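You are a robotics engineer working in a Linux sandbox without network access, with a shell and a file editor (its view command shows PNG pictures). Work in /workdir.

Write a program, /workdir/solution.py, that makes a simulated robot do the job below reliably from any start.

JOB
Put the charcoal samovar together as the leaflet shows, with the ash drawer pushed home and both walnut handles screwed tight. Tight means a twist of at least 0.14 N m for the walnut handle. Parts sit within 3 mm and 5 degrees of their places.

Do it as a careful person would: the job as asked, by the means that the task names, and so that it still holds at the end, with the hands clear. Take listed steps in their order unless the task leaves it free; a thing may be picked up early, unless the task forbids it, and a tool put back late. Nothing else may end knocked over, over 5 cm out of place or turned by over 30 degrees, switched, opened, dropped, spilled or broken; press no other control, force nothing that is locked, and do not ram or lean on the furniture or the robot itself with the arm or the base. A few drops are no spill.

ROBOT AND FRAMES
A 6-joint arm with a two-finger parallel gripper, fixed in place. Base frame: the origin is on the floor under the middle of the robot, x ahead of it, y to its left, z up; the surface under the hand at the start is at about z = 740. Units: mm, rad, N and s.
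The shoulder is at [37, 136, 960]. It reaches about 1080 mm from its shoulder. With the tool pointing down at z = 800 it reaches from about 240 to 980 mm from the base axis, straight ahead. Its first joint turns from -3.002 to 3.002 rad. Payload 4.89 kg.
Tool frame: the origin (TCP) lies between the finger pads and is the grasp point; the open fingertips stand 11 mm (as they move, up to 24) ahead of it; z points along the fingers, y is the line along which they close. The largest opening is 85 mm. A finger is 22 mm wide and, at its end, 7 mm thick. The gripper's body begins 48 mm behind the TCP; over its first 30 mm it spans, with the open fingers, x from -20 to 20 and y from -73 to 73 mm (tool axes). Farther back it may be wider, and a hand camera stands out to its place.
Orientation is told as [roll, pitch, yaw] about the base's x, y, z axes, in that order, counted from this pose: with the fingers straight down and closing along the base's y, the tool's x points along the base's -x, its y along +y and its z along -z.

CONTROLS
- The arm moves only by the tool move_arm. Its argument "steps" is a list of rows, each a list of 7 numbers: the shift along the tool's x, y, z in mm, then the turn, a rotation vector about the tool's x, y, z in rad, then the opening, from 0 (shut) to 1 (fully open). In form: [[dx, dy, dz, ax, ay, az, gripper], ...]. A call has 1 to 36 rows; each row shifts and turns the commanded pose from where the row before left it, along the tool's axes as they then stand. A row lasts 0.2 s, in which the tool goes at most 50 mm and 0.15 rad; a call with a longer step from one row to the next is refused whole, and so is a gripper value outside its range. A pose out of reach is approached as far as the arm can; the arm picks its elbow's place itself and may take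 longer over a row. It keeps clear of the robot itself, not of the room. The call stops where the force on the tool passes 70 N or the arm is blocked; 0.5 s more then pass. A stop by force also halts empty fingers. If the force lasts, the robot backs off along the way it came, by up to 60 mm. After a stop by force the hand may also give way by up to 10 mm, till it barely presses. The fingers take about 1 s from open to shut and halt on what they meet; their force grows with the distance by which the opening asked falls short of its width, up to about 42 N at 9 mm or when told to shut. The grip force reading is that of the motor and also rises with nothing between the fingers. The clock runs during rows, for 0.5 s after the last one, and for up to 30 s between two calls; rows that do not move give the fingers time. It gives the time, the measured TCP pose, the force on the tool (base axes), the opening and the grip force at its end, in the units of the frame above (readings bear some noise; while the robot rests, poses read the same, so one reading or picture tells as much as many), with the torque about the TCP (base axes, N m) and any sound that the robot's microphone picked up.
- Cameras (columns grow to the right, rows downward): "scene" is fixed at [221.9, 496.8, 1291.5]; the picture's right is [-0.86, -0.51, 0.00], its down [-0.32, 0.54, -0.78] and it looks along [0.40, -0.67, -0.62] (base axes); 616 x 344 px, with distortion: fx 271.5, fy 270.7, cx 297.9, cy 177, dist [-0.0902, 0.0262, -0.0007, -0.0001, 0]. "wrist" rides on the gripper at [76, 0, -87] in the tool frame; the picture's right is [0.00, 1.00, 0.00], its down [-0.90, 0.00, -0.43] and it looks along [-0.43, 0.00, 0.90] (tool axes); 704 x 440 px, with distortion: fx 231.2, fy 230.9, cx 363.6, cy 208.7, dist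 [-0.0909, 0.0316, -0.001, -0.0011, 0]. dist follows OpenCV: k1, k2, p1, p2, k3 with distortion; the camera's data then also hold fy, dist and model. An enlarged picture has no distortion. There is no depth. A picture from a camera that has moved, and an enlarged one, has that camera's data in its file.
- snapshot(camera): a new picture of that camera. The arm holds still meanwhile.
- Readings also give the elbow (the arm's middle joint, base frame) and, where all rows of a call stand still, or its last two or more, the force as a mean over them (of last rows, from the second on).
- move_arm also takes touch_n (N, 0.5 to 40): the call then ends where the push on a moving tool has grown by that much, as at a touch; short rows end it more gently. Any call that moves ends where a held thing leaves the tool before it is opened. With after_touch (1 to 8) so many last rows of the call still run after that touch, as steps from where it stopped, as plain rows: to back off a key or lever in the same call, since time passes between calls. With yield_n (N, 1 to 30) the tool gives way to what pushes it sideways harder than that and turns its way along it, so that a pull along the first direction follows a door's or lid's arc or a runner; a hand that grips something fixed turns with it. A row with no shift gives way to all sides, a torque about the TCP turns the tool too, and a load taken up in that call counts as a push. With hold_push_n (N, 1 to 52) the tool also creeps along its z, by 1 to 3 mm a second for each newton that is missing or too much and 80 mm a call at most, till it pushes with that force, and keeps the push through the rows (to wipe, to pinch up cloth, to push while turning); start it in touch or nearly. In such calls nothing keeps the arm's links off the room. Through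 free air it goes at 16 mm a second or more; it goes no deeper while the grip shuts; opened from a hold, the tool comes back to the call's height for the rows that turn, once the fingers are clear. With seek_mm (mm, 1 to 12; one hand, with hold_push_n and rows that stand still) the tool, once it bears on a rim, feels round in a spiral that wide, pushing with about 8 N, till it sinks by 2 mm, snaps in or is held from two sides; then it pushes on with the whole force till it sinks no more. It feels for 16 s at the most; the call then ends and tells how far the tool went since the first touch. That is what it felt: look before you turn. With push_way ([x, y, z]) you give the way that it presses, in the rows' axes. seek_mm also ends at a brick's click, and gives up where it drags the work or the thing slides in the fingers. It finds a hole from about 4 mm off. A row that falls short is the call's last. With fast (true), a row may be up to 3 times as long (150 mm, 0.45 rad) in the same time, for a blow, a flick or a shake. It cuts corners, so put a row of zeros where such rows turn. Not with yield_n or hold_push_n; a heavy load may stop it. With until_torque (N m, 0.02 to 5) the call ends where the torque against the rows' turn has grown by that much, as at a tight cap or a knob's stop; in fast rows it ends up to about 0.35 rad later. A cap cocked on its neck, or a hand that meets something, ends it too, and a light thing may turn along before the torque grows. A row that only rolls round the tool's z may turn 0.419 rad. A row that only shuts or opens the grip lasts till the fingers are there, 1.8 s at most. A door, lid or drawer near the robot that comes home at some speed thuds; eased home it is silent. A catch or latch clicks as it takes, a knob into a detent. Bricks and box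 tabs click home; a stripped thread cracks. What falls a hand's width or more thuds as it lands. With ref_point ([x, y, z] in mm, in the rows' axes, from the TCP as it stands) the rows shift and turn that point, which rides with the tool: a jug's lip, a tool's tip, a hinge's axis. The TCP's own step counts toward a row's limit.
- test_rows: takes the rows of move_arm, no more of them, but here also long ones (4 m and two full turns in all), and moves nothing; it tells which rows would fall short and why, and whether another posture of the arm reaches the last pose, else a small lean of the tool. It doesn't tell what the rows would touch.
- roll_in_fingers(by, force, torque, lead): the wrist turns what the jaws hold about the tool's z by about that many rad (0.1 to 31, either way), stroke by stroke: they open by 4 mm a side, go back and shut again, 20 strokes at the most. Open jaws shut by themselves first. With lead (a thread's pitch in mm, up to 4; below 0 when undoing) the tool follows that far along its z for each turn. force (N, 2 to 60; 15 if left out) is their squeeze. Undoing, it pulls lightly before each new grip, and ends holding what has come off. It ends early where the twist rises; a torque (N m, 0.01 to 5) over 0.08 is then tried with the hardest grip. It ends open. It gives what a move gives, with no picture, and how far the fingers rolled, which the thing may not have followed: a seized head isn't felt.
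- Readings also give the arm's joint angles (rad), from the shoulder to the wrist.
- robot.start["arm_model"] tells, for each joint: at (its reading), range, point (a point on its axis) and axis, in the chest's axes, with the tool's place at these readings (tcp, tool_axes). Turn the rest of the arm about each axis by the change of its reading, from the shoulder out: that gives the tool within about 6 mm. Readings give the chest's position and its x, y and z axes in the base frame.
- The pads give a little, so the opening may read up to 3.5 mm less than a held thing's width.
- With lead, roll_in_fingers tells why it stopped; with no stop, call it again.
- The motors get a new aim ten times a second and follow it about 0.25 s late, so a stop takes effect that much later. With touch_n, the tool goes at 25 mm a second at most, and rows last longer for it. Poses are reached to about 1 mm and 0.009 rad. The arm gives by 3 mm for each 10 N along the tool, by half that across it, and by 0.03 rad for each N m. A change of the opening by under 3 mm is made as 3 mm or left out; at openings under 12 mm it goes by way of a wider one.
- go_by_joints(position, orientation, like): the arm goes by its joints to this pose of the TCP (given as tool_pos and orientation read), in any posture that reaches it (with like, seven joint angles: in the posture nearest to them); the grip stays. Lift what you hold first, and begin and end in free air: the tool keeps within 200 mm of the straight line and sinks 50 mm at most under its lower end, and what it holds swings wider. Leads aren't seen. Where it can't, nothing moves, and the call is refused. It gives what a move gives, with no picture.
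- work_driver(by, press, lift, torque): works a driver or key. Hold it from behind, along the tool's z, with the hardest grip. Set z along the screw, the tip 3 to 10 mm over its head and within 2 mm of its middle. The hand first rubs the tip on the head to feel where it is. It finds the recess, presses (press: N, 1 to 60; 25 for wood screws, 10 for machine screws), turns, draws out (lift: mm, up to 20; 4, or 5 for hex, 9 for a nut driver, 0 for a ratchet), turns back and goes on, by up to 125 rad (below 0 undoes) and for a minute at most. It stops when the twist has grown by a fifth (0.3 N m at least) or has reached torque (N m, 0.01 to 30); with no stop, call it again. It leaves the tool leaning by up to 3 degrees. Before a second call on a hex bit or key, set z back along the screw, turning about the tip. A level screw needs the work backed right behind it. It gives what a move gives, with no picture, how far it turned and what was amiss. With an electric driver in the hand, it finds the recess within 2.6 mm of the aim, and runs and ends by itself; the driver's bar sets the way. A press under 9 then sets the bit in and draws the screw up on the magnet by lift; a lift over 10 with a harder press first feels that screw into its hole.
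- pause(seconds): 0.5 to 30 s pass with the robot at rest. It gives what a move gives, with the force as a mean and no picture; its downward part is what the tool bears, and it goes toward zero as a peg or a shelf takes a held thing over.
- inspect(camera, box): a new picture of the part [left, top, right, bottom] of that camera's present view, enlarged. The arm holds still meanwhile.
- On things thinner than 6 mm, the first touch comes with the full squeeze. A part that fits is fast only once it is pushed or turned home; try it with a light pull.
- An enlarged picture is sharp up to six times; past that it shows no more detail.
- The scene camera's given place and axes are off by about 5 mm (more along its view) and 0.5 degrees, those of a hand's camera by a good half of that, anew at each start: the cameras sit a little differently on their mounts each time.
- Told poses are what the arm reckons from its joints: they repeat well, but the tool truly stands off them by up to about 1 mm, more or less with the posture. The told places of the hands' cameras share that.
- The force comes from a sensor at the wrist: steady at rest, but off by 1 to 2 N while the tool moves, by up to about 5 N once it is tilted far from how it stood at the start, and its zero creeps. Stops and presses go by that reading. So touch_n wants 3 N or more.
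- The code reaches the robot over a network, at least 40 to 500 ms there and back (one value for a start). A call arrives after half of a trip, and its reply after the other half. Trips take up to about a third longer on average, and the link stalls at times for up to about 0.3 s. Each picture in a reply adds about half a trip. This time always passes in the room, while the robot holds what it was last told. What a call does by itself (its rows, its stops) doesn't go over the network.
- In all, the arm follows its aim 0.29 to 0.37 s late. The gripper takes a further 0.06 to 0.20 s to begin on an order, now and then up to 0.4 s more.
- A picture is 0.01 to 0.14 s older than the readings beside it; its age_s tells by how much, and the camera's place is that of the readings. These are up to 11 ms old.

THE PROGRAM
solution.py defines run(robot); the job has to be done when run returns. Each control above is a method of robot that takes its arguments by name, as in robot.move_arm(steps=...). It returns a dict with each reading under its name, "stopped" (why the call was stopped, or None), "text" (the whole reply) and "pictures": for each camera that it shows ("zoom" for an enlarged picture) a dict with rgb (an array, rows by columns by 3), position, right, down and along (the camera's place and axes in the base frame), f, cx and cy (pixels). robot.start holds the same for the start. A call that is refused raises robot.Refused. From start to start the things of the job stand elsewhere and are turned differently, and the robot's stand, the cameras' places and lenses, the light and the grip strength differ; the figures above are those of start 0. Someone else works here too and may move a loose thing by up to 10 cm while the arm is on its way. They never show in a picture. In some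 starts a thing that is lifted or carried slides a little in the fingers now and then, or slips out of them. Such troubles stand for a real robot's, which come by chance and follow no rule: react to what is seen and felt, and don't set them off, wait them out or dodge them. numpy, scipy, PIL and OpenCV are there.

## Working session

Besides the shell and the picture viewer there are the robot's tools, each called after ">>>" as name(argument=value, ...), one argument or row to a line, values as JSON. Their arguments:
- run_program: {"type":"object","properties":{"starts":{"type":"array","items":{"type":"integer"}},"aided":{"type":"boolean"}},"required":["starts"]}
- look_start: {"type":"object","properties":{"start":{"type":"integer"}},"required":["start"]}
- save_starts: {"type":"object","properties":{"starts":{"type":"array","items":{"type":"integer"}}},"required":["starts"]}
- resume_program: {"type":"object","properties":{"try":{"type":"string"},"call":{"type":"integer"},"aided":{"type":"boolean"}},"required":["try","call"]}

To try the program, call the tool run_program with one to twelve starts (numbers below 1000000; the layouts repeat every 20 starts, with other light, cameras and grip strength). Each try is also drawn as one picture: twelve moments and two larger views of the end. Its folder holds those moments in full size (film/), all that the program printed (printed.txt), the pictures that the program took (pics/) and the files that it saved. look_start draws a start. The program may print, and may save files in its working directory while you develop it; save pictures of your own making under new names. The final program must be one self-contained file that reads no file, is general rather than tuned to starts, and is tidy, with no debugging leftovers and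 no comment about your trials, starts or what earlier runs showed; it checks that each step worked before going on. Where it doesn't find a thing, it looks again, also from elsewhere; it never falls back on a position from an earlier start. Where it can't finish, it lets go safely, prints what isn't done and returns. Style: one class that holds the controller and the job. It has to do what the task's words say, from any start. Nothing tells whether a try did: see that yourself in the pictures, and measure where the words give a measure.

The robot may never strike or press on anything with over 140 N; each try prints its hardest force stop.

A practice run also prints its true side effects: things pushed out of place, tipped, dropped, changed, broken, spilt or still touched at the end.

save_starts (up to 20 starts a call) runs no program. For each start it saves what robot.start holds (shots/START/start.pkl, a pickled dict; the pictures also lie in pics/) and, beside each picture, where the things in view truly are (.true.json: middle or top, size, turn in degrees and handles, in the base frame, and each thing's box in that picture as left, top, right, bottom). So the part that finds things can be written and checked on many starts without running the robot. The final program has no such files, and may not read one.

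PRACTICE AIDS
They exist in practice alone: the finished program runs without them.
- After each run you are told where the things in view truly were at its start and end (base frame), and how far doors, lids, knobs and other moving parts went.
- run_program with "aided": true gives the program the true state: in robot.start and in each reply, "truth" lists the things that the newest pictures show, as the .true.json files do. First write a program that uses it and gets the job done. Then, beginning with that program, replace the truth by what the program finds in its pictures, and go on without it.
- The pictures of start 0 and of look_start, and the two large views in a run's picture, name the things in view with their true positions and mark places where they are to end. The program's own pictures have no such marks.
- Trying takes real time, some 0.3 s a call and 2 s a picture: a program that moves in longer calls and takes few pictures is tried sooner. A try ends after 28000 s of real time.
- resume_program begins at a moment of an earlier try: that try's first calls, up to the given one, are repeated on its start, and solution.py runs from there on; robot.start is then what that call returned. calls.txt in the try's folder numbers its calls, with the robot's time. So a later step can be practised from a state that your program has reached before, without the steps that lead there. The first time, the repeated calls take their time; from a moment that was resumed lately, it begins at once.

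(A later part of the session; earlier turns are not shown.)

>>> run_program(
  starts=[2,4,5,7,12,14,16,17],
  aided=true,
)

```text
start 2: the program ran to its end; ended at 461 s after 157 calls; force stops 0; side effects: none; picture: runs/019_start2/film.png
truly, at the start (base frame, mm): ash drawer middle [570.0, -359.0, 756.0], turned -90.0 degrees; drip bowl middle [565.0, 305.0, 758.0], turned -90.0 degrees; fire pipe middle [730.0, -435.0, 811.0], turned -90.0 degrees; tank lid middle [694.0, 268.0, 765.0], turned -90.0 degrees; pierced crown middle [728.0, -285.0, 761.0], turned -90.0 degrees; enamel teapot middle [578.0, 168.0, 778.0], turned -90.0 degrees; enamel teapot lid middle [710.0, 135.0, 759.0], turned -90.0 degrees; tap key middle [650.0, -445.0, 772.0], turned -90.0 degrees; walnut handle middle [650.0, -280.0, 766.0], turned 90.0 degrees; walnut handle middle [618.0, -385.0, 757.0], turned 94.0 degrees; slate fittings tray middle [650.0, -360.0, 752.0], turned -90.0 degrees
truly, at the end (base frame, mm): ash drawer middle [570.0, -359.0, 756.0], turned -90.0 degrees; drip bowl middle [565.0, 305.0, 758.0], turned -90.0 degrees; tank lid middle [843.0, -70.0, 905.0], turned -84.0 degrees; pierced crown middle [843.0, -70.0, 943.0], turned -90.0 degrees; enamel teapot middle [843.0, -70.0, 987.0], turned -90.0 degrees; enamel teapot lid middle [843.0, -70.0, 1030.0], turned -83.0 degrees; tap key middle [650.0, -445.0, 772.0], turned -90.0 degrees; walnut handle middle [650.0, -280.0, 766.0], turned 90.0 degrees; walnut handle middle [620.0, -385.0, 757.0], turned 5.0 degrees; charcoal samovar middle [801.0, -70.0, 815.0], turned -90.0 degrees
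Once DROP at row 22 of 27
Once more: the teapot slipped.
The samovar is put together.
END clock 460.1 cpu 242.431618585

start 4: the program ran to its end; ended at 513 s after 168 calls; force stops 0; side effects: none; picture: runs/019_start4/film.png
truly, at the start (base frame, mm): ash drawer middle [570.0, -409.0, 756.0], turned -90.0 degrees; drip bowl middle [564.0, 259.0, 758.0], turned -87.0 degrees; fire pipe middle [730.0, -485.0, 811.0], turned -90.0 degrees; tank lid middle [695.0, 229.0, 765.0], turned -87.0 degrees; pierced crown middle [728.0, -335.0, 761.0], turned -90.0 degrees; enamel teapot middle [585.0, 123.0, 778.0], turned -87.0 degrees; enamel teapot lid middle [718.0, 97.0, 759.0], turned -87.0 degrees; tap key middle [650.0, -495.0, 772.0], turned -90.0 degrees; walnut handle middle [650.0, -330.0, 766.0], turned 90.0 degrees; walnut handle middle [705.0, -434.0, 757.0], turned 24.0 degrees; slate fittings tray middle [650.0, -410.0, 752.0], turned -90.0 degrees
truly, at the end (base frame, mm): ash drawer middle [570.0, -409.0, 756.0], turned -90.0 degrees; drip bowl middle [564.0, 259.0, 758.0], turned -87.0 degrees; tank lid middle [842.0, -120.0, 905.0], turned -86.0 degrees; pierced crown middle [842.0, -120.0, 943.0], turned -91.0 degrees; enamel teapot middle [843.0, -120.0, 987.0], turned -90.0 degrees; enamel teapot lid middle [843.0, -119.0, 1030.0], turned -86.0 degrees; tap key middle [650.0, -495.0, 772.0], turned -90.0 degrees; walnut handle middle [650.0, -330.0, 766.0], turned 90.0 degrees; walnut handle middle [704.0, -432.0, 757.0], turned 114.0 degrees; charcoal samovar middle [801.0, -120.0, 815.0], turned -90.0 degrees
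Once DROP at row 24 of 29
Once more: the fire pipe slipped.
Once DROP at row 16 of 27
Once more: the teapot slipped.
The samovar is put together.
END clock 512.5 cpu 167.687497635

start 5: the program ran to its end; ended at 693 s after 208 calls; force stops 0; side effects: urn lid was dropped, not set down; urn pot was dropped, not set down; urn pipe was dropped, not set down; picture: runs/019_start5/film.png
truly, at the start (base frame, mm): ash drawer middle [420.0, -359.0, 756.0], turned -90.0 degrees; drip bowl middle [397.0, 296.0, 758.0], turned -83.0 degrees; fire pipe middle [580.0, -435.0, 811.0], turned -90.0 degrees; tank lid middle [530.0, 274.0, 765.0], turned -83.0 degrees; pierced crown middle [581.0, -343.0, 761.0], turned -144.0 degrees; enamel teapot middle [426.0, 161.0, 778.0], turned -83.0 degrees; enamel teapot lid middle [561.0, 144.0, 759.0], turned -83.0 degrees; tap key middle [500.0, -445.0, 772.0], turned -90.0 degrees; walnut handle middle [500.0, -280.0, 766.0], turned 90.0 degrees; walnut handle middle [491.0, -351.0, 757.0], turned -69.0 degrees; charcoal samovar middle [651.0, -70.0, 815.0], turned -90.0 degrees; slate samovar tray middle [492.0, 221.0, 747.0], turned -83.0 degrees
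truly, at the end (base frame, mm): ash drawer middle [420.0, -359.0, 756.0], turned -90.0 degrees; drip bowl middle [397.0, 296.0, 758.0], turned -83.0 degrees; tank lid middle [693.0, -69.0, 905.0], turned -15.0 degrees; pierced crown middle [693.0, -70.0, 943.0], turned -142.0 degrees; enamel teapot middle [693.0, -70.0, 987.0], turned -90.0 degrees; enamel teapot lid middle [693.0, -69.0, 1030.0], turned -82.0 degrees; tap key middle [500.0, -445.0, 772.0], turned -90.0 degrees; walnut handle middle [500.0, -280.0, 766.0], turned 90.0 degrees; walnut handle middle [493.0, -351.0, 757.0], turned 21.0 degrees; charcoal samovar middle [651.0, -70.0, 815.0], turned -90.0 degrees
Once DROP at row 18 of 30
Once more: the fire pipe slipped.
Once DROP at row 16 of 29
Once more: the tank lid slipped.
Once DROP at row 21 of 25
Once more: the pierced crown slipped.
Once DROP at row 20 of 27
Once more: the teapot slipped.
The samovar is put together.
END clock 692.5 cpu 307.59130507

start 7: the program ran to its end; ended at 657 s after 181 calls; force stops 0; side effects: none; picture: runs/019_start7/film.png
truly, at the start (base frame, mm): ash drawer middle [470.0, -409.0, 756.0], turned -90.0 degrees; drip bowl middle [480.0, 257.0, 758.0], turned -95.0 degrees; fire pipe middle [630.0, -485.0, 811.0], turned -90.0 degrees; tank lid middle [605.0, 209.0, 765.0], turned -95.0 degrees; pierced crown middle [640.0, -395.0, 761.0], turned -175.0 degrees; enamel teapot middle [481.0, 119.0, 778.0], turned -95.0 degrees; enamel teapot lid middle [610.0, 75.0, 759.0], turned -95.0 degrees; tap key middle [550.0, -495.0, 772.0], turned -90.0 degrees; walnut handle middle [550.0, -330.0, 766.0], turned 90.0 degrees; walnut handle middle [536.0, -439.0, 757.0], turned -89.0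 degrees; charcoal samovar middle [701.0, -120.0, 815.0], turned -90.0 degrees; slate samovar tray middle [557.0, 165.0, 747.0], turned -95.0 degrees
truly, at the end (base frame, mm): ash drawer middle [470.0, -409.0, 756.0], turned -90.0 degrees; drip bowl middle [480.0, 257.0, 758.0], turned -95.0 degrees; tank lid middle [743.0, -120.0, 905.0], turned -96.0 degrees; pierced crown middle [743.0, -120.0, 943.0], turned -163.0 degrees; enamel teapot middle [742.0, -120.0, 987.0], turned -90.0 degrees; enamel teapot lid middle [742.0, -120.0, 1030.0], turned -45.0 degrees; tap key middle [550.0, -495.0, 772.0], turned -90.0 degrees; walnut handle middle [550.0, -330.0, 766.0], turned 90.0 degrees; walnut handle middle [539.0, -439.0, 757.0], turned 0.0 degrees; charcoal samovar middle [700.0, -119.0, 815.0], turned -91.0 degrees
Once DROP at row 26 of 30
Once more: the fire pipe slipped.
Once DROP at row 16 of 25
Once more: the pierced crown slipped.
Once DROP at row 22 of 27
Once more: the teapot slipped.
Once DROP at row 14 of 25
Once more: the teapot lid slipped.
The samovar is put together.
END clock 656.3 cpu 341.985387056

start 12: the program ran to its end; ended at 957 s after 283 calls; force stops 0; side effects: urn pot was dropped, not set down; urn crown was dropped, not set down; urn pipe was dropped, not set down; picture: runs/019_start12/film.png
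truly, at the start (base frame, mm): ash drawer middle [410.0, -401.0, 756.0], turned -91.0 degrees; drip bowl middle [393.0, 250.0, 758.0], turned -85.0 degrees; fire pipe middle [568.0, -481.0, 811.0], turned -91.0 degrees; tank lid middle [525.0, 224.0, 765.0], turned -85.0 degrees; pierced crown middle [570.0, -331.0, 761.0], turned -91.0 degrees; enamel teapot middle [417.0, 114.0, 778.0], turned -85.0 degrees; enamel teapot lid middle [551.0, 92.0, 759.0], turned -85.0 degrees; tap key middle [488.0, -489.0, 772.0], turned -91.0 degrees; walnut handle middle [492.0, -324.0, 766.0], turned 89.0 degrees; walnut handle middle [490.0, -399.0, 766.0], turned 89.0 degrees; slate fittings tray middle [490.0, -404.0, 752.0], turned -91.0 degrees
truly, at the end (base frame, mm): ash drawer middle [410.0, -401.0, 756.0], turned -91.0 degrees; drip bowl middle [393.0, 250.0, 758.0], turned -85.0 degrees; tank lid middle [693.0, -120.0, 905.0], turned -84.0 degrees; pierced crown middle [693.0, -120.0, 943.0], turned -116.0 degrees; enamel teapot middle [693.0, -120.0, 987.0], turned -90.0 degrees; enamel teapot lid middle [692.0, -120.0, 1030.0], turned 52.0 degrees; tap key middle [488.0, -489.0, 772.0], turned -91.0 degrees; walnut handle middle [492.0, -324.0, 766.0], turned 89.0 degrees; walnut handle middle [490.0, -399.0, 766.0], turned 89.0 degrees; charcoal samovar middle [651.0, -120.0, 815.0], turned -90.0 degrees
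Once DROP at row 19 of 30
Once more: the fire pipe slipped.
Once DROP at row 16 of 22
Once more: the pierced crown slipped.
Once DROP at row 14 of 27
Once more: the teapot slipped.
Once more: the fingers missed the teapot lid.
Once DROP at row 20 of 26
Once more: the teapot lid slipped.
The samovar is put together.
END clock 956.2 cpu 421.743636376

start 14: the program ran to its end; ended at 1141 s after 310 calls; force stops 0; side effects: urn pipe was dropped, not set down; urn lid was dropped, not set down; urn crown was dropped, not set down; picture: runs/019_start14/film.png
truly, at the start (base frame, mm): ash drawer middle [398.0, -257.0, 756.0], turned -89.0 degrees; drip bowl middle [408.0, 406.0, 758.0], turned -86.0 degrees; fire pipe middle [560.0, -331.0, 811.0], turned -89.0 degrees; tank lid middle [539.0, 379.0, 765.0], turned -86.0 degrees; pierced crown middle [555.0, -181.0, 761.0], turned -89.0 degrees; enamel teapot middle [431.0, 270.0, 778.0], turned -86.0 degrees; enamel teapot lid middle [566.0, 247.0, 759.0], turned -86.0 degrees; tap key middle [480.0, -342.0, 772.0], turned -89.0 degrees; walnut handle middle [477.0, -177.0, 766.0], turned 91.0 degrees; walnut handle middle [514.0, -257.0, 757.0], turned -123.0 degrees; slate fittings tray middle [478.0, -257.0, 752.0], turned -89.0 degrees
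truly, at the end (base frame, mm): ash drawer middle [398.0, -257.0, 756.0], turned -89.0 degrees; drip bowl middle [408.0, 406.0, 758.0], turned -86.0 degrees; tank lid middle [692.0, 30.0, 905.0], turned -61.0 degrees; pierced crown middle [694.0, 31.0, 943.0], turned 18.0 degrees; enamel teapot middle [693.0, 30.0, 987.0], turned -90.0 degrees; enamel teapot lid middle [693.0, 30.0, 1030.0], turned -81.0 degrees; tap key middle [480.0, -342.0, 772.0], turned -89.0 degrees; walnut handle middle [477.0, -177.0, 766.0], turned 91.0 degrees; walnut handle middle [480.0, -235.0, 758.0], turned 148.0 degrees; slate fittings tray middle [478.0, -257.0, 752.0], turned -89.0 degrees
Once DROP at row 19 of 30
Once more: the fire pipe slipped.
Once DROP at row 17 of 29
Once more: the tank lid slipped.
Once DROP at row 14 of 22
Once more: the pierced crown slipped.
Once DROP at row 23 of 27
Once more: the teapot slipped.
Once DROP at row 22 of 26
Once more: the teapot lid slipped.
Stopped step: the teapot lid is nowhere to be seen
The samovar is put together.
END clock 1140.3 cpu 396.188803073

start 16: the program ran to its end; ended at 400 s after 152 calls; force stops 0; side effects: none; picture: runs/019_start16/film.png
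truly, at the start (base frame, mm): ash drawer middle [420.0, -259.0, 756.0], turned -90.0 degrees; drip bowl middle [426.0, 416.0, 758.0], turned -96.0 degrees; fire pipe middle [580.0, -335.0, 811.0], turned -90.0 degrees; tank lid middle [551.0, 366.0, 765.0], turned -96.0 degrees; pierced crown middle [578.0, -185.0, 761.0], turned -90.0 degrees; enamel teapot middle [425.0, 278.0, 778.0], turned -96.0 degrees; enamel teapot lid middle [553.0, 232.0, 759.0], turned -96.0 degrees; tap key middle [500.0, -345.0, 772.0], turned -90.0 degrees; walnut handle middle [500.0, -180.0, 766.0], turned 90.0 degrees; walnut handle middle [487.0, -229.0, 757.0], turned -70.0 degrees; charcoal samovar middle [650.0, 30.0, 815.0], turned -90.0 degrees; slate fittings tray middle [500.0, -260.0, 752.0], turned -90.0 degrees
truly, at the end (base frame, mm): ash drawer middle [420.0, -259.0, 756.0], turned -90.0 degrees; drip bowl middle [426.0, 416.0, 758.0], turned -96.0 degrees; tank lid middle [692.0, 31.0, 905.0], turned -13.0 degrees; pierced crown middle [692.0, 31.0, 943.0], turned -94.0 degrees; enamel teapot middle [693.0, 30.0, 987.0], turned -90.0 degrees; enamel teapot lid middle [693.0, 31.0, 1030.0], turned -109.0 degrees; tap key middle [500.0, -345.0, 772.0], turned -90.0 degrees; walnut handle middle [500.0, -180.0, 766.0], turned 90.0 degrees; walnut handle middle [489.0, -229.0, 757.0], turned 19.0 degrees; charcoal samovar middle [651.0, 30.0, 815.0], turned -90.0 degrees
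Once DROP at row 21 of 29
Once more: the tank lid slipped.
Once DROP at row 15 of 25
Once more: the teapot lid slipped.
The samovar is put together.
END clock 399.9 cpu 69.747718392

start 17: the program ran to its end; ended at 592 s after 182 calls; force stops 0; side effects: none; picture: runs/019_start17/film.png
truly, at the start (base frame, mm): ash drawer middle [570.0, -409.0, 756.0], turned -90.0 degrees; drip bowl middle [554.0, 257.0, 758.0], turned -92.0 degrees; fire pipe middle [730.0, -485.0, 811.0], turned -90.0 degrees; tank lid middle [682.0, 215.0, 765.0], turned -92.0 degrees; pierced crown middle [732.0, -406.0, 761.0], turned 73.0 degrees; enamel teapot middle [562.0, 119.0, 778.0], turned -92.0 degrees; enamel teapot lid middle [692.0, 81.0, 759.0], turned -92.0 degrees; tap key middle [650.0, -495.0, 772.0], turned -90.0 degrees; walnut handle middle [650.0, -330.0, 766.0], turned 90.0 degrees; walnut handle middle [650.0, -405.0, 766.0], turned 90.0 degrees; slate samovar tray middle [636.0, 168.0, 747.0], turned -92.0 degrees
truly, at the end (base frame, mm): ash drawer middle [569.0, -409.0, 756.0], turned -89.0 degrees; drip bowl middle [554.0, 257.0, 758.0], turned -92.0 degrees; tank lid middle [843.0, -121.0, 905.0], turned -93.0 degrees; pierced crown middle [843.0, -122.0, 943.0], turned 34.0 degrees; enamel teapot middle [842.0, -121.0, 987.0], turned -90.0 degrees; enamel teapot lid middle [842.0, -120.0, 1030.0], turned -95.0 degrees; tap key middle [650.0, -495.0, 772.0], turned -90.0 degrees; walnut handle middle [598.0, -340.0, 758.0], turned -136.0 degrees; walnut handle middle [650.0, -405.0, 766.0], turned 90.0 degrees; charcoal samovar middle [800.0, -120.0, 815.0], turned -90.0 degrees; samovar leaflet middle [1117.0,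 -322.0, 873.0], turned -84.0 degrees
Once DROP at row 22 of 30
Once more: the fire pipe slipped.
Once DROP at row 15 of 25
Once more: the pierced crown slipped.
Once DROP at row 21 of 29
Once more: the teapot slipped.
Once DROP at row 13 of 25
Once more: the teapot lid slipped.
The samovar is put together.
END clock 591.6 cpu 197.952011232
```

```bash
cd /workdir && ls && wc -l src/*.py && cat mk.sh && ls runs | tail -20
```

```text
__pycache__
ba.py
cal.pkl
col.pkl
det.pkl
dev.py
dims.py
e1.py
e2.py
e3.py
ed.py
f1.py
fitdims.py
fitshape.py
g1.py
g1_0.pkl
g1_0.txt
g1_1.pkl
g2.py
g3.py
g4.py
g5.py
g6.py
g7.py
g8.py
geo.py
gh0.pkl
gh1.pkl
h1.py
h2.py
h3.py
h4.py
h5.py
h6.py
h7.py
h8.py
k1.py
k2.py
k3.py
lf.py
lib.py
m.png
m2.png
m_scene0.png
m_scene1.png
m_wrist0.png
m_wrist1.png
meas.py
mech.py
mk.sh
mont.py
o1.txt
o2.txt
p1.txt
p2.txt
pal.json
parts.json
pics
plan.py
q.py
res.py
rows0.pkl
rows1.pkl
rp.py
runs
sam.json
sam0.json
sam2.json
shots
solution.py
src
src_014
src_015
src_017
st.py
start0
survey.py
t.py
t1.py
t10.py
t2.py
t3.py
t4.py
t5.py
t6.py
t7.py
t8.py
t9.py
tab.py
tab.txt
tail.py
w1.py
  299 src/a_geo.py
  377 src/b_vis.py
  135 src/c_job.py
  237 src/d_arm.py
  242 src/e_see.py
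  468 src/f_do.py
 1758 total
#!/bin/sh
cd /workdir; if [ "$1" = final ]; then cat src/*.py > solution.py; else cat src/*.py tail.py | sed "s/^MODE='job'/MODE='${1:-job}'/" > solution.py; fi; python -c "import ast;ast.parse(open('solution.py').read())"; python -m pyflakes solution.py 2>/dev/null | head
016_start10
016_start15
016_start6
017_start10
018_start42
018_start44
018_start45
018_start47
018_start49
018_start51
018_start53
018_start59
019_start12
019_start14
019_start16
019_start17
019_start2
019_start4
019_start5
019_start7
```

```bash
cd /workdir && cat src/a_geo.py src/b_vis.py
```

```text
"""Puts the charcoal samovar together in the order of its leaflet.

Every thing is known by its shape. Shapes are matched to the edges and colours in the hand
camera's pictures, which gives their places on the table and in the fingers. Grips and ways are
chosen so that the hand stays clear of all that was seen. Lengths are in mm, angles in rad, and
a pose is a 4 x 4 matrix.
"""
from functools import lru_cache
from itertools import product
from types import SimpleNamespace

import cv2
import numpy as np
from numpy.linalg import inv, norm
from scipy.spatial import cKDTree
from scipy.spatial.distance import cdist
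from scipy.spatial.transform import Rotation

PI = np.pi
UP = np.array([0.0, 0.0, 1.0])
SIX_WAYS = np.r_[np.eye(3), -np.eye(3)]
TABLE_HEIGHT = 740.0


# ---------------------------------------------------------------------------------------------
# Poses
# ---------------------------------------------------------------------------------------------

def pose(xyz=(0, 0, 0), turn=(0, 0, 0)):
    """A pose from a position and a rotation vector."""
    T = np.eye(4)
    T[:3, :3] = cv2.Rodrigues(np.array(turn, float))[0]
    T[:3, 3] = xyz
    return T


def frame_of(origin, axes):
    """A pose from a position and its x, y and z axes."""
    return pose(origin, Rotation.from_matrix(np.transpose(axes)).as_rotvec())


def camera_of(picture):
    return frame_of(picture['position'], [picture[axis] for axis in ('right', 'down', 'along')])


def spin(angle):
    return pose(turn=(0, 0, angle))


def pointing(yaw, lean=0.0):
    """The tool pointing down; a lean below zero tips it over to its camera's side."""
    return spin(yaw) @ pose(turn=(0, PI + lean, 0))


def apply(T, points):
    return np.asarray(points, float) @ T[:3, :3].T + T[:3, 3]


def about(point, T):
    """The motion T, taken about a point."""
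    return pose(point) @ T @ pose(-np.asarray(point, float))


def turn_of(T):
    return Rotation.from_matrix(T[:3, :3]).as_rotvec()


def angle_between(a, b):
    return float(np.arctan2(norm(np.cross(a, b)), np.dot(a, b)))


def tilt_of(T):
    return angle_between(T[:3, 2], UP)


def swing(a, b, share=1.0):
    """The shortest turn from direction a to direction b, or a share of it."""
    axis = np.cross(a, b)
    if norm(axis) < 1e-9:
        axis = np.cross(a, (0.6, 0.8, 0.0))
    return pose(turn=axis / norm(axis) * angle_between(a, b) * share)


def wrap(angle):
    return (angle + PI) % (2 * PI) - PI


# ---------------------------------------------------------------------------------------------
# Shapes: a solid is a stack of rings of points, a shape is a list of (material, solid)
# ---------------------------------------------------------------------------------------------

def lathe(profile, at=(0, 0, 0), sides=40, phase=0.0):
    """A turned solid from (radius, height) pairs, up the outside and down the inside."""
    a = (np.arange(sides) + phase) * 2 * PI / sides
    return np.array([np.c_[r * np.cos(a), r * np.sin(a), np.full(sides, z)]
                     for r, z in profile]) + at


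def prism(corners, low, high):
    corners = np.array(corners, float)
    middle = np.tile(corners.mean(0), (len(corners), 1))
    return np.array([np.c_[ring, np.full(len(ring), z)] for ring, z in
                     ((middle, low), (corners, low), (corners, high), (middle, high))])


def box(x0, x1, y0, y1, z0, z1):
    return prism([(x0, y0), (x1, y0), (x1, y1), (x0, y1)], z0, z1)


def slab(x0, x1, y0, y1, radius, profile):
    """A solid on a rounded rectangle, from (inset, height) pairs; both ends are closed."""
    middle = np.array([x0 + x1, y0 + y1]) / 2
    half = np.array([x1 - x0, y1 - y0]) / 2
    a = (np.arange(4)[:, None] + np.arange(4) / 3).ravel() * PI / 2
    corner = np.repeat([(1, 1), (-1, 1), (-1, -1), (1, -1)], 4, axis=0)
    rings = []
    for inset, z in profile:
        r = max(radius - inset, 0.05)
        ring = middle + corner * (half - inset - r) + r * np.c_[np.cos(a), np.sin(a)]
        rings.append(np.c_[ring, np.full(16, z)])
    ends = [np.tile([*middle, profile[k][1]], (16, 1)) for k in (0, -1)]
    return np.array([ends[0], *rings, ends[1]])


def rounded(x0, x1, y0, y1, z0, z1, radius):
    a = np.arange(4) * PI / 6
    rise = list(zip(radius * (1 - np.sin(a)), radius * (1 - np.cos(a))))
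    return slab(x0, x1, y0, y1, radius + 0.1, [(inset, z0 + h) for inset, h in rise]
                + [(inset, z1 - h) for inset, h in rise[::-1]])


def tube(path, radii, heading=0.0):
    """A bent rod along (distance, height) pairs, in the upright plane at that heading."""
    path = np.array([(x, 0, z) for x, z in path], float)
    legs = np.diff(path, axis=0)
    legs /= norm(legs, axis=1)[:, None]
    ways = np.r_[legs[:1], legs[:-1] + legs[1:], legs[-1:]]
    a = np.arange(12) * PI / 6
    rings = [c + r * (np.outer(np.cos(a), np.cross((0, 1, 0), way / norm(way)))
                      + np.outer(np.sin(a), (0, 1, 0)))
             for c, way, r in zip(path, ways, np.broadcast_to(radii, len(path)))]
    return apply(spin(heading), [np.tile(path[0], (12, 1)), *rings, np.tile(path[-1], (12, 1))])


def handle_arm(side):
    return [('brass', lathe([(0, 109), (12, 109), (12, 118), (3, 118), (3, 127.7), (2, 129),
                             (0, 129)], (0, side * 108, 0), 24)),
            ('brass', rounded(-8, 8, *sorted((side * 64.5, side * 101)), 110, 117, 1.2)),
            ('brass', tube([(65, 87), (88, 91), (102, 109)], 3, side * PI / 2))]


SHAPES = {
    'samovar': [
        ('brass', rounded(-154.6, 69.6, -69.3, 69.3, 3.2, 12, 2.5)),
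        ('brass', lathe([(41.1, 12), (41.1, 54)], sides=8, phase=0.5)),
        ('copper', lathe([(0, 50), (38, 50), (47.5, 51.5), (58, 56), (63.6, 65), (66, 71.5),
                          (66, 138.5), (68.8, 146), (68.9, 149.6)], sides=56)),
        ('steel', lathe([(68.9, 148), (68.9, 150), (63.6, 150), (63.6, 64), (0, 64)], sides=56)),
        ('brass', lathe([(25, 64), (25, 90), (21.5, 90), (18.6, 87), (18.6, 64)])),
        ('brass', lathe([(24, 11), (24, 16), (22, 16), (21, 14.8), (21, 11)], (-126, 0, 0))),
        ('brass', lathe([(0, 70), (9, 70), (11, 82), (11, 97.2), (7, 97.2), (5.4, 95.4),
                         (5.4, 75), (0, 75)], (-96, 0, 0), 24)),
        ('brass', tube([(64.5, 81.5), (88, 81.5)], 6.5, PI)),
        ('brass', tube([(104, 81), (114, 80), (120, 77.5), (122.2, 72), (122.2, 62)], 3.7, PI)),
        ('iron', apply(spin(PI / 4), box(-38.2, -10, -14.6, 14.6, 12.05, 33))),
        *handle_arm(1), *handle_arm(-1)],
    'tray': [
        ('slate', slab(-125, 125, -130, 130, 14,
                       [(0, 0), (0, 7), (0.6, 11), (2, 13.2), (4, 14), (16, 14)])[:-1])],
    'key holder': [('slate', lathe([(0, 0), (11, 0), (8.7, 20), (0, 20)], sides=20))],
    'ash drawer': [
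        ('iron', slab(3, 61, -13.2, 13.2, 2, [(0, 0), (0, 19), (2.2, 19), (2.2, 2)])),
        ('brass', box(0, 3, -16.4, 16.4, 0, 23.6)),
        ('brass', box(-38, 0, -2.5, 2.5, 7.4, 12.6)),
        ('walnut', rounded(-62, -36.5, -8, 8, 1.5, 18.5, 3.5))],
    'drip bowl': [
        ('brass', lathe([(0, 0), (20, 0), (20, 6.3), (28, 14.2), (28, 27.7), (25.9, 27.7),
                         (25.9, 14), (18, 7), (0, 7)]))],
    'tap key': [
        ('brass', prism([(-5, 26), (5, 26), (15.9, 35), (15.9, 45.3), (7, 48.4), (0, 55.3),
                         (-7, 48.4), (-15.9, 45.3), (-15.9, 35)], -2.8, 2.8)[..., [2, 0, 1]]),
        ('brass', lathe([(0, 0), (4, 0), (5, 2), (5, 22), (9, 22), (9, 26), (0, 26)], sides=20))],
    'walnut handle': [
        ('walnut', lathe([(0, 9), (3, 9), (3, 0), (10.9, 0), (10.9, 4.7), (8.8, 9.1), (13, 16),
                          (13.5, 34.2), (11, 42.3), (0, 44)], sides=28))],
    'fire pipe': [
        ('iron', lathe([(14.3, 0), (17.9, 0), (17.9, 135), (14.3, 135), (14.3, 0)], sides=32))],
    'tank lid': [
        ('copper', lathe([(18.8, 0), (62, 0), (62, 5.8), (69, 5.8), (69, 8.7), (59.3, 8.7),
                          (58.7, 9.4), (45.3, 17.5), (26, 21.9), (26, 42), (18.8, 42),
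                          (18.8, 0)], sides=56))],
    'pierced crown': [
        ('brass', lathe([(18.9, 0), (24.5, 0), (24.5, 13.7), (30.1, 19.5), (30.1, 34), (27, 34),
                         (27, 21), (18.9, 13.8), (18.9, 0)]))],
    'teapot': [
        ('enamel', lathe([(0, 0), (24, 0), (24, 6.2), (36.5, 16.2), (40.2, 22), (41.2, 28),
                          (36.9, 43), (25.8, 54), (25.8, 68), (21.8, 68), (21.8, 53), (0, 53)])),
        ('enamel', tube([(36, 27.6), (52.7, 33), (59.8, 58.3)], (8.5, 6.4, 4), PI / 2)),
        ('iron', tube([(28, 45.5), (53, 49.9), (59, 47.5), (61.3, 42), (61, 28), (58.8, 23.5),
                       (54, 22), (36, 19.7)], 3.9, -PI / 2))],
    'teapot lid': [
        ('enamel', lathe([(0, 0), (20.4, 0), (20.4, 5.5), (26, 5.5), (26, 7.8), (16.3, 13.2),
                          (0, 16.5)])),
        ('iron', lathe([(0, 14), (6, 15), (7.5, 16.5), (7.9, 18), (7.9, 27), (7.4, 28.7),
                        (6, 29.7), (0, 30)], sides=20))],
}
FLOORS = {'tray': 4, 'samovar': 12}  # how high things lie on these; a tray's rim is 8 mm wide
ROUND = ('drip bowl', 'walnut handle', 'fire pipe', 'tank lid', 'pierced crown', 'teapot lid')

# Shades of each material, in a light that gives the table the colour TABLE_COLOUR.
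TABLE_COLOUR = (190, 155, 110)
PALETTE = {
    'table': [(130, 97, 65), (170, 133, 92), (192, 159, 115), (205, 179, 140)],
    'slate': [(32, 36, 40), (48, 52, 56), (64, 71, 78), (80, 92, 106), (97, 106, 115)],
    'brass': [(42, 29, 9), (93, 42, 5), (117, 62, 7), (114, 69, 14), (128, 87, 25),
              (131, 101, 45), (163, 121, 45), (204, 175, 93), (236, 230, 180)],
    'copper': [(111, 36, 5), (113, 40, 9), (127, 51, 16), (132, 62, 27), (148, 76, 40),
               (171, 98, 57), (211, 140, 87)],
    'enamel': [(4, 16, 68), (16, 34, 82), (13, 38, 99), (48, 81, 153), (42, 85, 170),
               (67, 93, 151), (150, 166, 205)],
    'iron': [(4, 3, 3), (12, 11, 11), (23, 19, 16), (23, 25, 28), (40, 33, 27), (54, 50, 48)],
    'steel': [(50, 41, 31), (82, 73, 61), (118, 110, 100), (169, 161, 151), (228, 222, 214)],
    'walnut': [(36, 20, 12), (61, 40, 28), (88, 58, 42), (109, 75, 58), (122, 90, 76)],
}
MATERIALS = list(PALETTE)


def mesh(shape):
    """Faces, edges and a cloud of surface points of a shape."""
    faces, edges, sides, paint = [], [], [], []
    for material, rings in shape:
        turned = np.roll(rings, -1, 1)
        count = (len(rings) - 1, rings.shape[1])
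        ids = len(paint) + np.arange(np.prod(count)).reshape(count)
        faces.append(np.stack([rings[:-1], turned[:-1], turned[1:], rings[1:]], 2))
        edges += [np.stack([rings[1:-1], turned[1:-1]], 2), np.stack([rings[:-1], rings[1:]], 2)]
        sides += [np.stack([ids[:-1], ids[1:]], 2), np.stack([np.roll(ids, 1, 1), ids], 2)]
        paint += [MATERIALS.index(material)] * ids.size
    faces = np.concatenate([f.reshape(-1, 4, 3) for f in faces])
    edges = np.concatenate([e.reshape(-1, 2, 3) for e in edges])
    sides = np.concatenate([s.reshape(-1, 2) for s in sides])
    normals = np.cross(faces[:, 2] - faces[:, 0], faces[:, 3] - faces[:, 1])
    area = norm(normals, axis=1) / 2
    normals /= 2 * area[:, None] + 1e-9
    corners = np.unique(faces.reshape(-1, 3).round(2), axis=0)
    middle = (corners.min(0) + corners.max(0)) / 2
    draw = np.random.default_rng(0)
    on = draw.choice(len(faces), int(area.sum() / 8), p=area / area.sum())
    s, t = draw.random((2, len(on), 1))
    q = faces[on]
    cloud = (1 - s) * ((1 - t) * q[:, 0] + t * q[:, 1]) + s * ((1 - t) * q[:, 3] + t * q[:, 2])
    return SimpleNamespace(
        faces=faces, normals=normals, edges=edges, sides=sides, corners=corners, middle=middle,
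        crease=np.sum(normals[sides[:, 0]] * normals[sides[:, 1]], 1) < 0.79,
        radius=norm(corners - middle, axis=1).max(), cloud=cloud, cloud_normals=normals[on],
        cloud_paint=np.array(paint)[on], leading=paint[0])


@lru_cache(maxsize=None)
def model_of(kind):
    return mesh(SHAPES[kind])


# ---------------------------------------------------------------------------------------------
# The hand's own shape, in the tool frame
# ---------------------------------------------------------------------------------------------

def tip_reach(gap):
    """How far the fingertips stand ahead of the TCP; they swing on 57 mm links."""
    return 11 + 0.93 * (np.sqrt(57.1 ** 2 - (gap / 2 - 4.9) ** 2) - 43)


@lru_cache(maxsize=None)
def hand_of(gap):
    """The hand at an opening as boxes (pose, half sizes), with their mesh."""
    def link(a, b, half_x, half_thick):
        (y0, z0), (y1, z1) = a, b
        T = pose((0, (y0 + y1) / 2, (z0 + z1) / 2), (np.arctan2(y0 - y1, z1 - z0), 0, 0))
        return T, (half_x, half_thick, np.hypot(y1 - y0, z1 - z0) / 2)

    y, tip = gap / 2, tip_reach(gap)
    swung = np.arcsin(37.6 / 57.1) - np.arcsin((y - 4.9) / 57.1)
    knuckle = (30.6 + 31.7 * np.cos(swung - 0.12), -83.5 + 31.7 * np.sin(swung - 0.12))
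    finger = [link((y + 3.5, tip - 38), (y + 3.5, tip), 11, 3.5),
              link((y + 10, tip - 42), (y + 6, tip - 6), 9, 4),
              link((y + 3, tip - 45), (y + 31, tip - 52), 13.5, 8),
              link((12.7, -77), (y + 8.5, tip - 40), 19.5, 5.5),
              link(knuckle, (y + 26, tip - 46), 13.5, 6.5),
              link((30.6, -83.5), (knuckle[0] + 5, knuckle[1]), 12, 8)]
    boxes = finger + [(spin(PI) @ T, half) for T, half in finger]
    boxes += [(pose((0, 0, -78)), (20, 30, 16)), (pose((-49, 0, -101)), (14, 18, 18))]
    boxes += [(pose((0, 0, -160), (0, 0, k * PI / 4)), (39, 17, 82)) for k in range(4)]
    seen = len(boxes)
    boxes += [(pose((80, 0, -95), (0, -0.445, 0)), (16, 16, 16)),
              (pose((54, 0, -106)), (20, 8, 12))]
    shape = [('iron', apply(T, box(-x, x, -w, w, -z, z))) for T, (x, w, z) in boxes]
    return SimpleNamespace(into_boxes=np.array([inv(T) for T, _ in boxes]),
                           halves=np.array([half for _, half in boxes], float),
                           whole=mesh(shape), in_view=mesh(shape[:seen]))


# ---------------------------------------------------------------------------------------------
# Seeing shapes in pictures
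# ---------------------------------------------------------------------------------------------

# How far a pose may stray in a fit: three shifts and three turns.
STANDING = (6, 6, 0.2, 0.001, 0.001, 0.1)
LYING = (6, 6, 2, 0.1, 0.1, 0.1)
PERCHED = (12, 12, 12, 0.15, 0.15, 0.15)


def colour_gains(rgb):
    """Factors that undo the light's cast and strength, judged by the table's wood."""
    shades = np.log(rgb.reshape(-1, 3) + 4.0)
    red, yellow = (shades[:, :2] - shades[:, 1:]).T
    wood = shades[(red > 0.06) & (red < 0.4) & (yellow > 0.2) & (yellow < 0.7)]
    return TABLE_COLOUR / np.exp(np.median(wood, 0)) if len(wood) > 1000 else np.ones(3)


def make_view(picture, camera, gains, screens):
    """A picture with its camera's pose and with the things that may hide others in it."""
< truncated lines 322-369 >
... 3, axis=2)
    return SimpleNamespace(**{**vars(view), 'image': image, 'edges': edge_maps(image)})


def pixels(view, points):
    """Pixels of points that are given in the camera's axes."""
    return points[..., :2] / np.maximum(points[..., 2:], 1) * view.focal + view.centre


def on_level(view, pixel, height):
    """Where a pixel's ray meets a level plane."""
    ray = view.camera[:3, :3] @ np.r_[(pixel - view.centre) / view.focal, 1]
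    return view.camera[:3, 3] + ray * (height - view.camera[2, 3]) / ray[2]


def scale_at(view, point):
    """Pixels for a mm at that point."""
    return view.focal / max(apply(inv(view.camera), point)[2], 1)


def in_frame(view, uv):
    return (uv > 4).all(-1) & (uv < view.size - 5).all(-1)


def facing(model, T):
    """Which faces the camera sees from the front; T leads from the model to the camera."""
    return np.sum(model.normals * (inv(T)[:3, 3] - model.faces[:, 0]), 1) > 0


def triangles(model, T):
    faces = model.faces[facing(model, T)]
    return apply(T, np.concatenate([faces[:, [0, 1, 2]], faces[:, [0, 2, 3]]]))


def screen_triangles(view, but=None):
    """The triangles of all that may stand before a thing, in the camera's axes."""
    return np.concatenate([triangles(thing.model, inv(view.camera) @ thing.pose)
                           for thing in view.screens if thing is not but])


def hidden(points, tris):
    """Which points lie behind a triangle, all in the camera's axes."""
    if not len(points):
        return np.zeros(0, bool)
    flat = tris[..., :2] / np.maximum(tris[..., 2:], 1)
    rays = points[:, :2] / points[:, 2:]
    tris = tris[(flat.max(1) > rays.min(0)).all(1) & (flat.min(1) < rays.max(0)).all(1)
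                & (tris[..., 2].min(1) < points[:, 2].max())]
    shares = inv(tris[np.abs(np.linalg.det(tris)) > 1e-2]).astype(np.float32)
    nearer = (points * (1 - 1 / norm(points, axis=1))[:, None]).astype(np.float32)
    a, b, c = (nearer @ shares[:, :, k].T for k in range(3))
    return ((np.minimum(np.minimum(a, b), c) > 0) & (a + b + c > 1)).any(1)


def outline(view, model, T, screens, count=400):
    """Points on the edges that the picture should show; T leads from the model to the camera.

    Gives the points in the model's axes, their pixels, the edges' normals in the picture, and
    how many pixels of edge each point stands for."""
    front = facing(model, T)[model.sides]
    edges = model.edges[(front[:, 0] != front[:, 1]) | (model.crease & front.any(1))]
    ends = apply(T, edges)
    uv = pixels(view, ends)
    keep = (ends[..., 2] > 20).all(1) & (uv.max(1) > 0).all(1) & (uv.min(1) < view.size).all(1)
    edges, way = edges[keep], uv[keep, 1] - uv[keep, 0]
    length = norm(way, axis=1)
    run = np.cumsum(length)
    spacing = max(length.sum() / count, 1.5)
    along = np.arange(spacing / 2, length.sum(), spacing)
    k = np.searchsorted(run, along).clip(0, len(run) - 1)
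    points = edges[k, 1] + (edges[k, 0] - edges[k, 1]) * ((run[k] - along) / length[k])[:, None]
    seen = apply(T, points)
    keep = in_frame(view, pixels(view, seen))
    keep[keep] = ~hidden(seen[keep], np.concatenate([triangles(model, T), screens]))
    k = k[keep]
    normals = np.c_[-way[k, 1], way[k, 0]] / length[k, None]
    return points[keep], pixels(view, seen[keep]), normals, spacing


def surface(view, model, T, screens, count=500):
    """Evenly spread pixels that should show the model, their materials, and the area (mm2)."""
    stride = max(len(model.cloud) // count, 1)
    points = apply(T, model.cloud[::stride])
    face_on = -np.sum(model.cloud_normals[::stride] @ T[:3, :3].T * points, 1)
    keep = face_on > norm(points, axis=1) * (np.arange(len(points)) * 0.618 % 1)
    keep &= in_frame(view, pixels(view, points)) & (points[:, 2] > 20)
    keep[keep] = ~hidden(points[keep], np.concatenate([triangles(model, T), screens]))
    return pixels(view, points[keep]), model.cloud_paint[::stride][keep], 8 * stride * keep.sum()


def direction_of(normals):
    return np.round(np.arctan2(normals[:, 1], normals[:, 0]) / (PI / 8)).astype(int) % 8


def shifted_mean(maps, layers, uv, reach):
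    """The mean of the maps over the given pixels, for each shift of them up to reach."""
    total = np.zeros((2 * reach + 1, 2 * reach + 1), np.float32)
    height, width = maps.shape[1:]
    for layer, (u, v) in zip(layers, np.round(uv).astype(int) - reach):
        patch = maps[layer, max(v, 0):v + len(total), max(u, 0):u + len(total)]
        top, left = max(-v, 0), max(-u, 0)
        total[top:top + patch.shape[0], left:left + patch.shape[1]] += patch
    return total / max(len(uv), 1)


def nearest_edges(view, uv, normals, reach):
    """How far along its normal each point finds an edge, and how clear that edge is."""
    steps = np.arange(-np.ceil(reach) - 2, np.ceil(reach) + 2.1, 0.5)
    line = uv[:, None] + steps[:, None] * normals[:, None]
    profile = 0
    for side in (-1.5, 0, 1.5):
        grid = (line + side * normals[:, None, ::-1] * (1, -1)).astype(np.float32)
        profile = profile + cv2.remap(view.image, grid[..., 0], grid[..., 1], cv2.INTER_LINEAR,
                                      borderMode=cv2.BORDER_REPLICATE) / 3
    slope, steps = norm(profile[:, 4:] - profile[:, :-4], axis=2), steps[2:-2]
    before, here, after = slope[:, :-2], slope[:, 1:-1], slope[:, 2:]
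    merit = ((here >= before) & (here > after)) * here / (here + 25)
    merit *= np.exp(-(steps[1:-1] / reach) ** 2)
    best = np.arange(len(uv)), merit.argmax(1)
    a, b, c = before[best], here[best], after[best]
    offset = steps[best[1] + 1] + 0.25 * np.clip((a - c) / np.minimum(a - 2 * b + c, -1e-6), -2, 2)
    return offset, (merit[best] > 0) * b * b / (b * b + 12 ** 2)


def adjust(sights, placing, spreads, reaches, count=400, slides=True):
    """Fit parameters so that the models' edges lie on the pictures' edges.

    sights are (view, model, screens); placing(parameters) gives for each sight the pose of the
    model in the camera's axes. spreads tell how far each parameter may stray from zero. With
    slides, a round with a reach over 2.5 mm first shifts each outline to where it fits best."""
    spreads = np.array(spreads, float)
    x = np.zeros(len(spreads))
    for reach in reaches:
        pairs = []
        for (view, model, screens), T in zip(sights, placing(x * spreads)):
            points, uv, normals, spacing = outline(view, model, T, screens, count)
            if len(points) < 8:
                pairs.append(None)
                continue
            scale = view.focal / apply(T, points)[:, 2].mean()
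            span = max(reach * scale, 1.6)
            if slides and reach > 2.5:
                fits = shifted_mean(view.edges, direction_of(normals), uv, int(span))
                uv = uv + np.array(np.unravel_index(fits.argmax(), fits.shape))[::-1] - int(span)
                span = max(1.5 * scale, 2)
            offset, clear = nearest_edges(view, uv, normals, span)
            weight = np.sqrt(clear / (1 + (3 * offset / span) ** 2) * min(spacing / 12, 1))
            pairs.append((points, uv + offset[:, None] * normals, normals * weight[:, None]))

        def misfit(x):
            return np.concatenate([x] + [
                np.sum((pixels(sight[0], apply(T, pair[0])) - pair[1]) * pair[2], 1)
                for sight, T, pair in zip(sights, placing(x * spreads), pairs) if pair])

        now = misfit(x)
        slopes = np.array([misfit(x + 1e-3 * step) - now for step in np.eye(len(x))]).T / 1e-3
        x = x - np.linalg.lstsq(slopes, now, rcond=None)[0]
    return x * spreads


def refit(thing, views, spreads, reaches, axes=np.eye(4)):
    """A thing's pose, fitted to pictures by shifts along and turns about the given axes."""
    sights = [(view, thing.model, screen_triangles(view, thing)) for view in views]

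    def fitted(P, reaches):
        frame = axes.copy()
        frame[:3, 3] = apply(P, thing.model.middle)
        start = inv(frame) @ P
        cameras = [inv(view.camera) @ frame for view in views]
        x = adjust(sights, lambda x: [T @ pose(x[:3], x[3:]) @ start for T in cameras], spreads,
                   reaches, slides=thing.kind != 'tray')
        return frame @ pose(x[:3], x[3:]) @ start

    def match(P):
        lines = [outline(view, model, inv(view.camera) @ P, screens)
                 for view, model, screens in sights]
        return np.mean([shifted_mean(view.edges, direction_of(normals), uv, 0)
                        for view, (_, uv, normals, _) in zip(views, lines)])

    P = fitted(thing.pose, reaches)
    if thing.kind in ('teapot', 'tap key'):
        # Only a few edges tell how these are turned about their own axis.
        turned = max((P @ spin(angle) for angle in np.arange(-12, 13) * 0.025), key=match)
        if match(turned) > match(P) + 0.05:
            P = fitted(turned, reaches[-2:])
    return P


def judge(view, thing, colours):
    """What share of a thing a picture should show, and how well its edges and colours agree."""
    T = inv(view.camera) @ thing.pose
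    screens = screen_triangles(view, thing)
    _, uv, normals, _ = outline(view, thing.model, T, screens)
    spots, paint, area = surface(view, thing.model, T, screens)
    if len(uv) < 12 or len(spots) < 8:
        return SimpleNamespace(shown=0.0, edges=0.0, colours=0.0)
    boundless = SimpleNamespace(focal=1, centre=np.full(2, 1e3), size=np.full(2, 2e3))
    layers = direction_of(normals)
    edges = np.max([view.edges[layers, v, u] for side in (-1, 0, 1)
                    for u, v in [np.round(uv + side * normals).astype(int).T]], 0)
    return SimpleNamespace(shown=area / surface(boundless, thing.model, T, screens[:0])[2],
                           edges=edges.mean(),
                           colours=shifted_mean(colours, paint, spots, 0).item())


def agrees(fit):
    """Whether a picture bears out that a known thing is still there."""
    return fit.edges > 0.45 and fit.colours > 0.05 and fit.edges + 0.3 * fit.colours > 0.61


def convince(fits):
    """Whether pictures from different sides prove a new find."""
    return (all(fit.shown > 0.5 and fit.edges > 0.55 and fit.colours > 0.12 for fit in fits)
            and np.mean([fit.edges + 0.3 * fit.colours for fit in fits]) > 0.76)


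def slide(view, colours, model, P, screens, reach):
    """Slide a model level, by up to reach, to its best match. Gives the evidence and the pose."""
    T = inv(view.camera) @ P
    middle = apply(P, model.middle)
    scale = scale_at(view, middle)
    span = min(int(reach * scale) + 1, 90)
    _, uv, normals, spacing = outline(view, model, T, screens, 160)
    spots, paint, area = surface(view, model, T, screens)
    edges = shifted_mean(view.edges, direction_of(normals), uv, span)
    evidence = (area * (shifted_mean(colours, paint, spots, span) - 0.15)
                + 8 * len(uv) * spacing / scale * (edges - 0.2))
    shift = np.array(np.unravel_index(evidence.argmax(), evidence.shape))[::-1] - span
    there = on_level(view, pixels(view, apply(T, model.middle)) + shift, middle[2])
    return evidence.max(), pose(there - middle) @ P


def unclaimed(view, share):
    """The material maps, toned down to a share where they may stem from known things."""
    shares = np.ones_like(view.colours)
    for thing in view.screens:
        tris = triangles(thing.model, inv(view.camera) @ thing.pose)
        areas = np.round(pixels(view, tris[tris[..., 2].min(1) > 5])).astype(np.int32)
        if thing.kind in ROUND and len(areas):
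            areas = [cv2.convexHull(areas.reshape(-1, 2))]
        covered = np.zeros(view.image.shape[:2], np.uint8)
        for corners in areas:
            cv2.fillConvexPoly(covered, corners, 1)
        covered = cv2.dilate(covered, np.ones((5, 5))) > 0
        shares[:, covered] = np.minimum(shares[:, covered], share)
        if thing.kind != 'samovar':
            shares[thing.model.leading, covered] = 0
    return view.colours * shares


def patches(colour, size, count):
    """The middles of the clearest patches in a material's map, each about size pixels wide."""
    small = cv2.resize(colour.clip(0), None, fx=0.25, fy=0.25, interpolation=cv2.INTER_AREA)
    inner, outer = (cv2.GaussianBlur(small, (0, 0), size * k / 4) for k in (0.3, 0.7))
    merit = inner - 0.8 * outer
    peaks = (merit == cv2.dilate(merit, np.ones((5, 5)))) & (merit > 0.07)
    return np.argwhere(peaks)[np.argsort(-merit[peaks])][:count, ::-1] * 4 + 1.5


def attitudes(kind, tilts):
    """Turns that cover all the ways in which a thing may lie at the given tilts."""
    for tilt in tilts:
        on_end = tilt in (0, PI)
        headings = 1 if on_end and kind in ROUND else 36 if model_of(kind).radius > 50 else 18
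        rolls = 1 if on_end or kind in ROUND else 4
        for h, r in product(range(headings), range(rolls)):
            yield spin(2 * PI * h / headings) @ pose(turn=(0, tilt, 0)) @ spin(r * PI / 2)


def candidates(view, colours, kind, tilts, floor_at, spots=None):
    """Rough poses of a thing at the given spots, or else at patches of its leading material."""
    model = model_of(kind)
    cloud = model.cloud[model.cloud_paint == model.leading]
    size = 1.9 * min(norm(cloud.std(0)), 2 * np.median(cloud.std(0)))
    anchors = [cloud.mean(0) + UP * z for z in ((-50, 0, 50) if kind == 'fire pipe' else (0,))]
    scale = scale_at(view, on_level(view, view.size / 2, TABLE_HEIGHT))
    screens = screen_triangles(view)

    def ranked(poses, reach):
        found = []
        for P in poses:
            corners = apply(P, model.corners)
            P = pose((0, 0, floor_at(corners.mean(0)) - corners[:, 2].min())) @ P
            found.append(slide(view, colours, model, P, screens, reach))
        return sorted(found, key=lambda pair: -pair[0])

    def at_patch(pixel):
        for turn in attitudes(kind, tilts):
            for anchor in apply(turn, anchors):
                height = TABLE_HEIGHT + anchor[2] - apply(turn, model.corners)[:, 2].min()
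                yield pose(on_level(view, pixel, height) - anchor) @ turn

    def at_spot(spot):
        return [pose(spot - apply(turn, model.middle)) @ turn for turn in attitudes(kind, tilts)]

    if spots is None:
        rough = [pair for pixel in patches(colours[model.leading], size * scale, 4)
                 for pair in ranked(at_patch(pixel), 0.7 * size - 5)[:4]]
    else:
        rough = [pair for spot in spots for pair in ranked(at_spot(spot), 30)[:2]]
    least = 0.4 * max([evidence for evidence, _ in rough] + [1])
    for P in (P for evidence, P in rough if evidence > least):
        level = tilt_of(P) < 0.01
        for step, reach in ((0.14, 0.3 * size), (0.07, 0.2 * size), (0.03, 5)):
            turns = [pose(turn=way * axis) for axis in ([UP] if level else P[:3, :3].T)
                     for way in (step, -step)]
            P = ranked([P] + [about(apply(P, model.middle), T) @ P for T in turns], reach)[0][1]
        yield P
```

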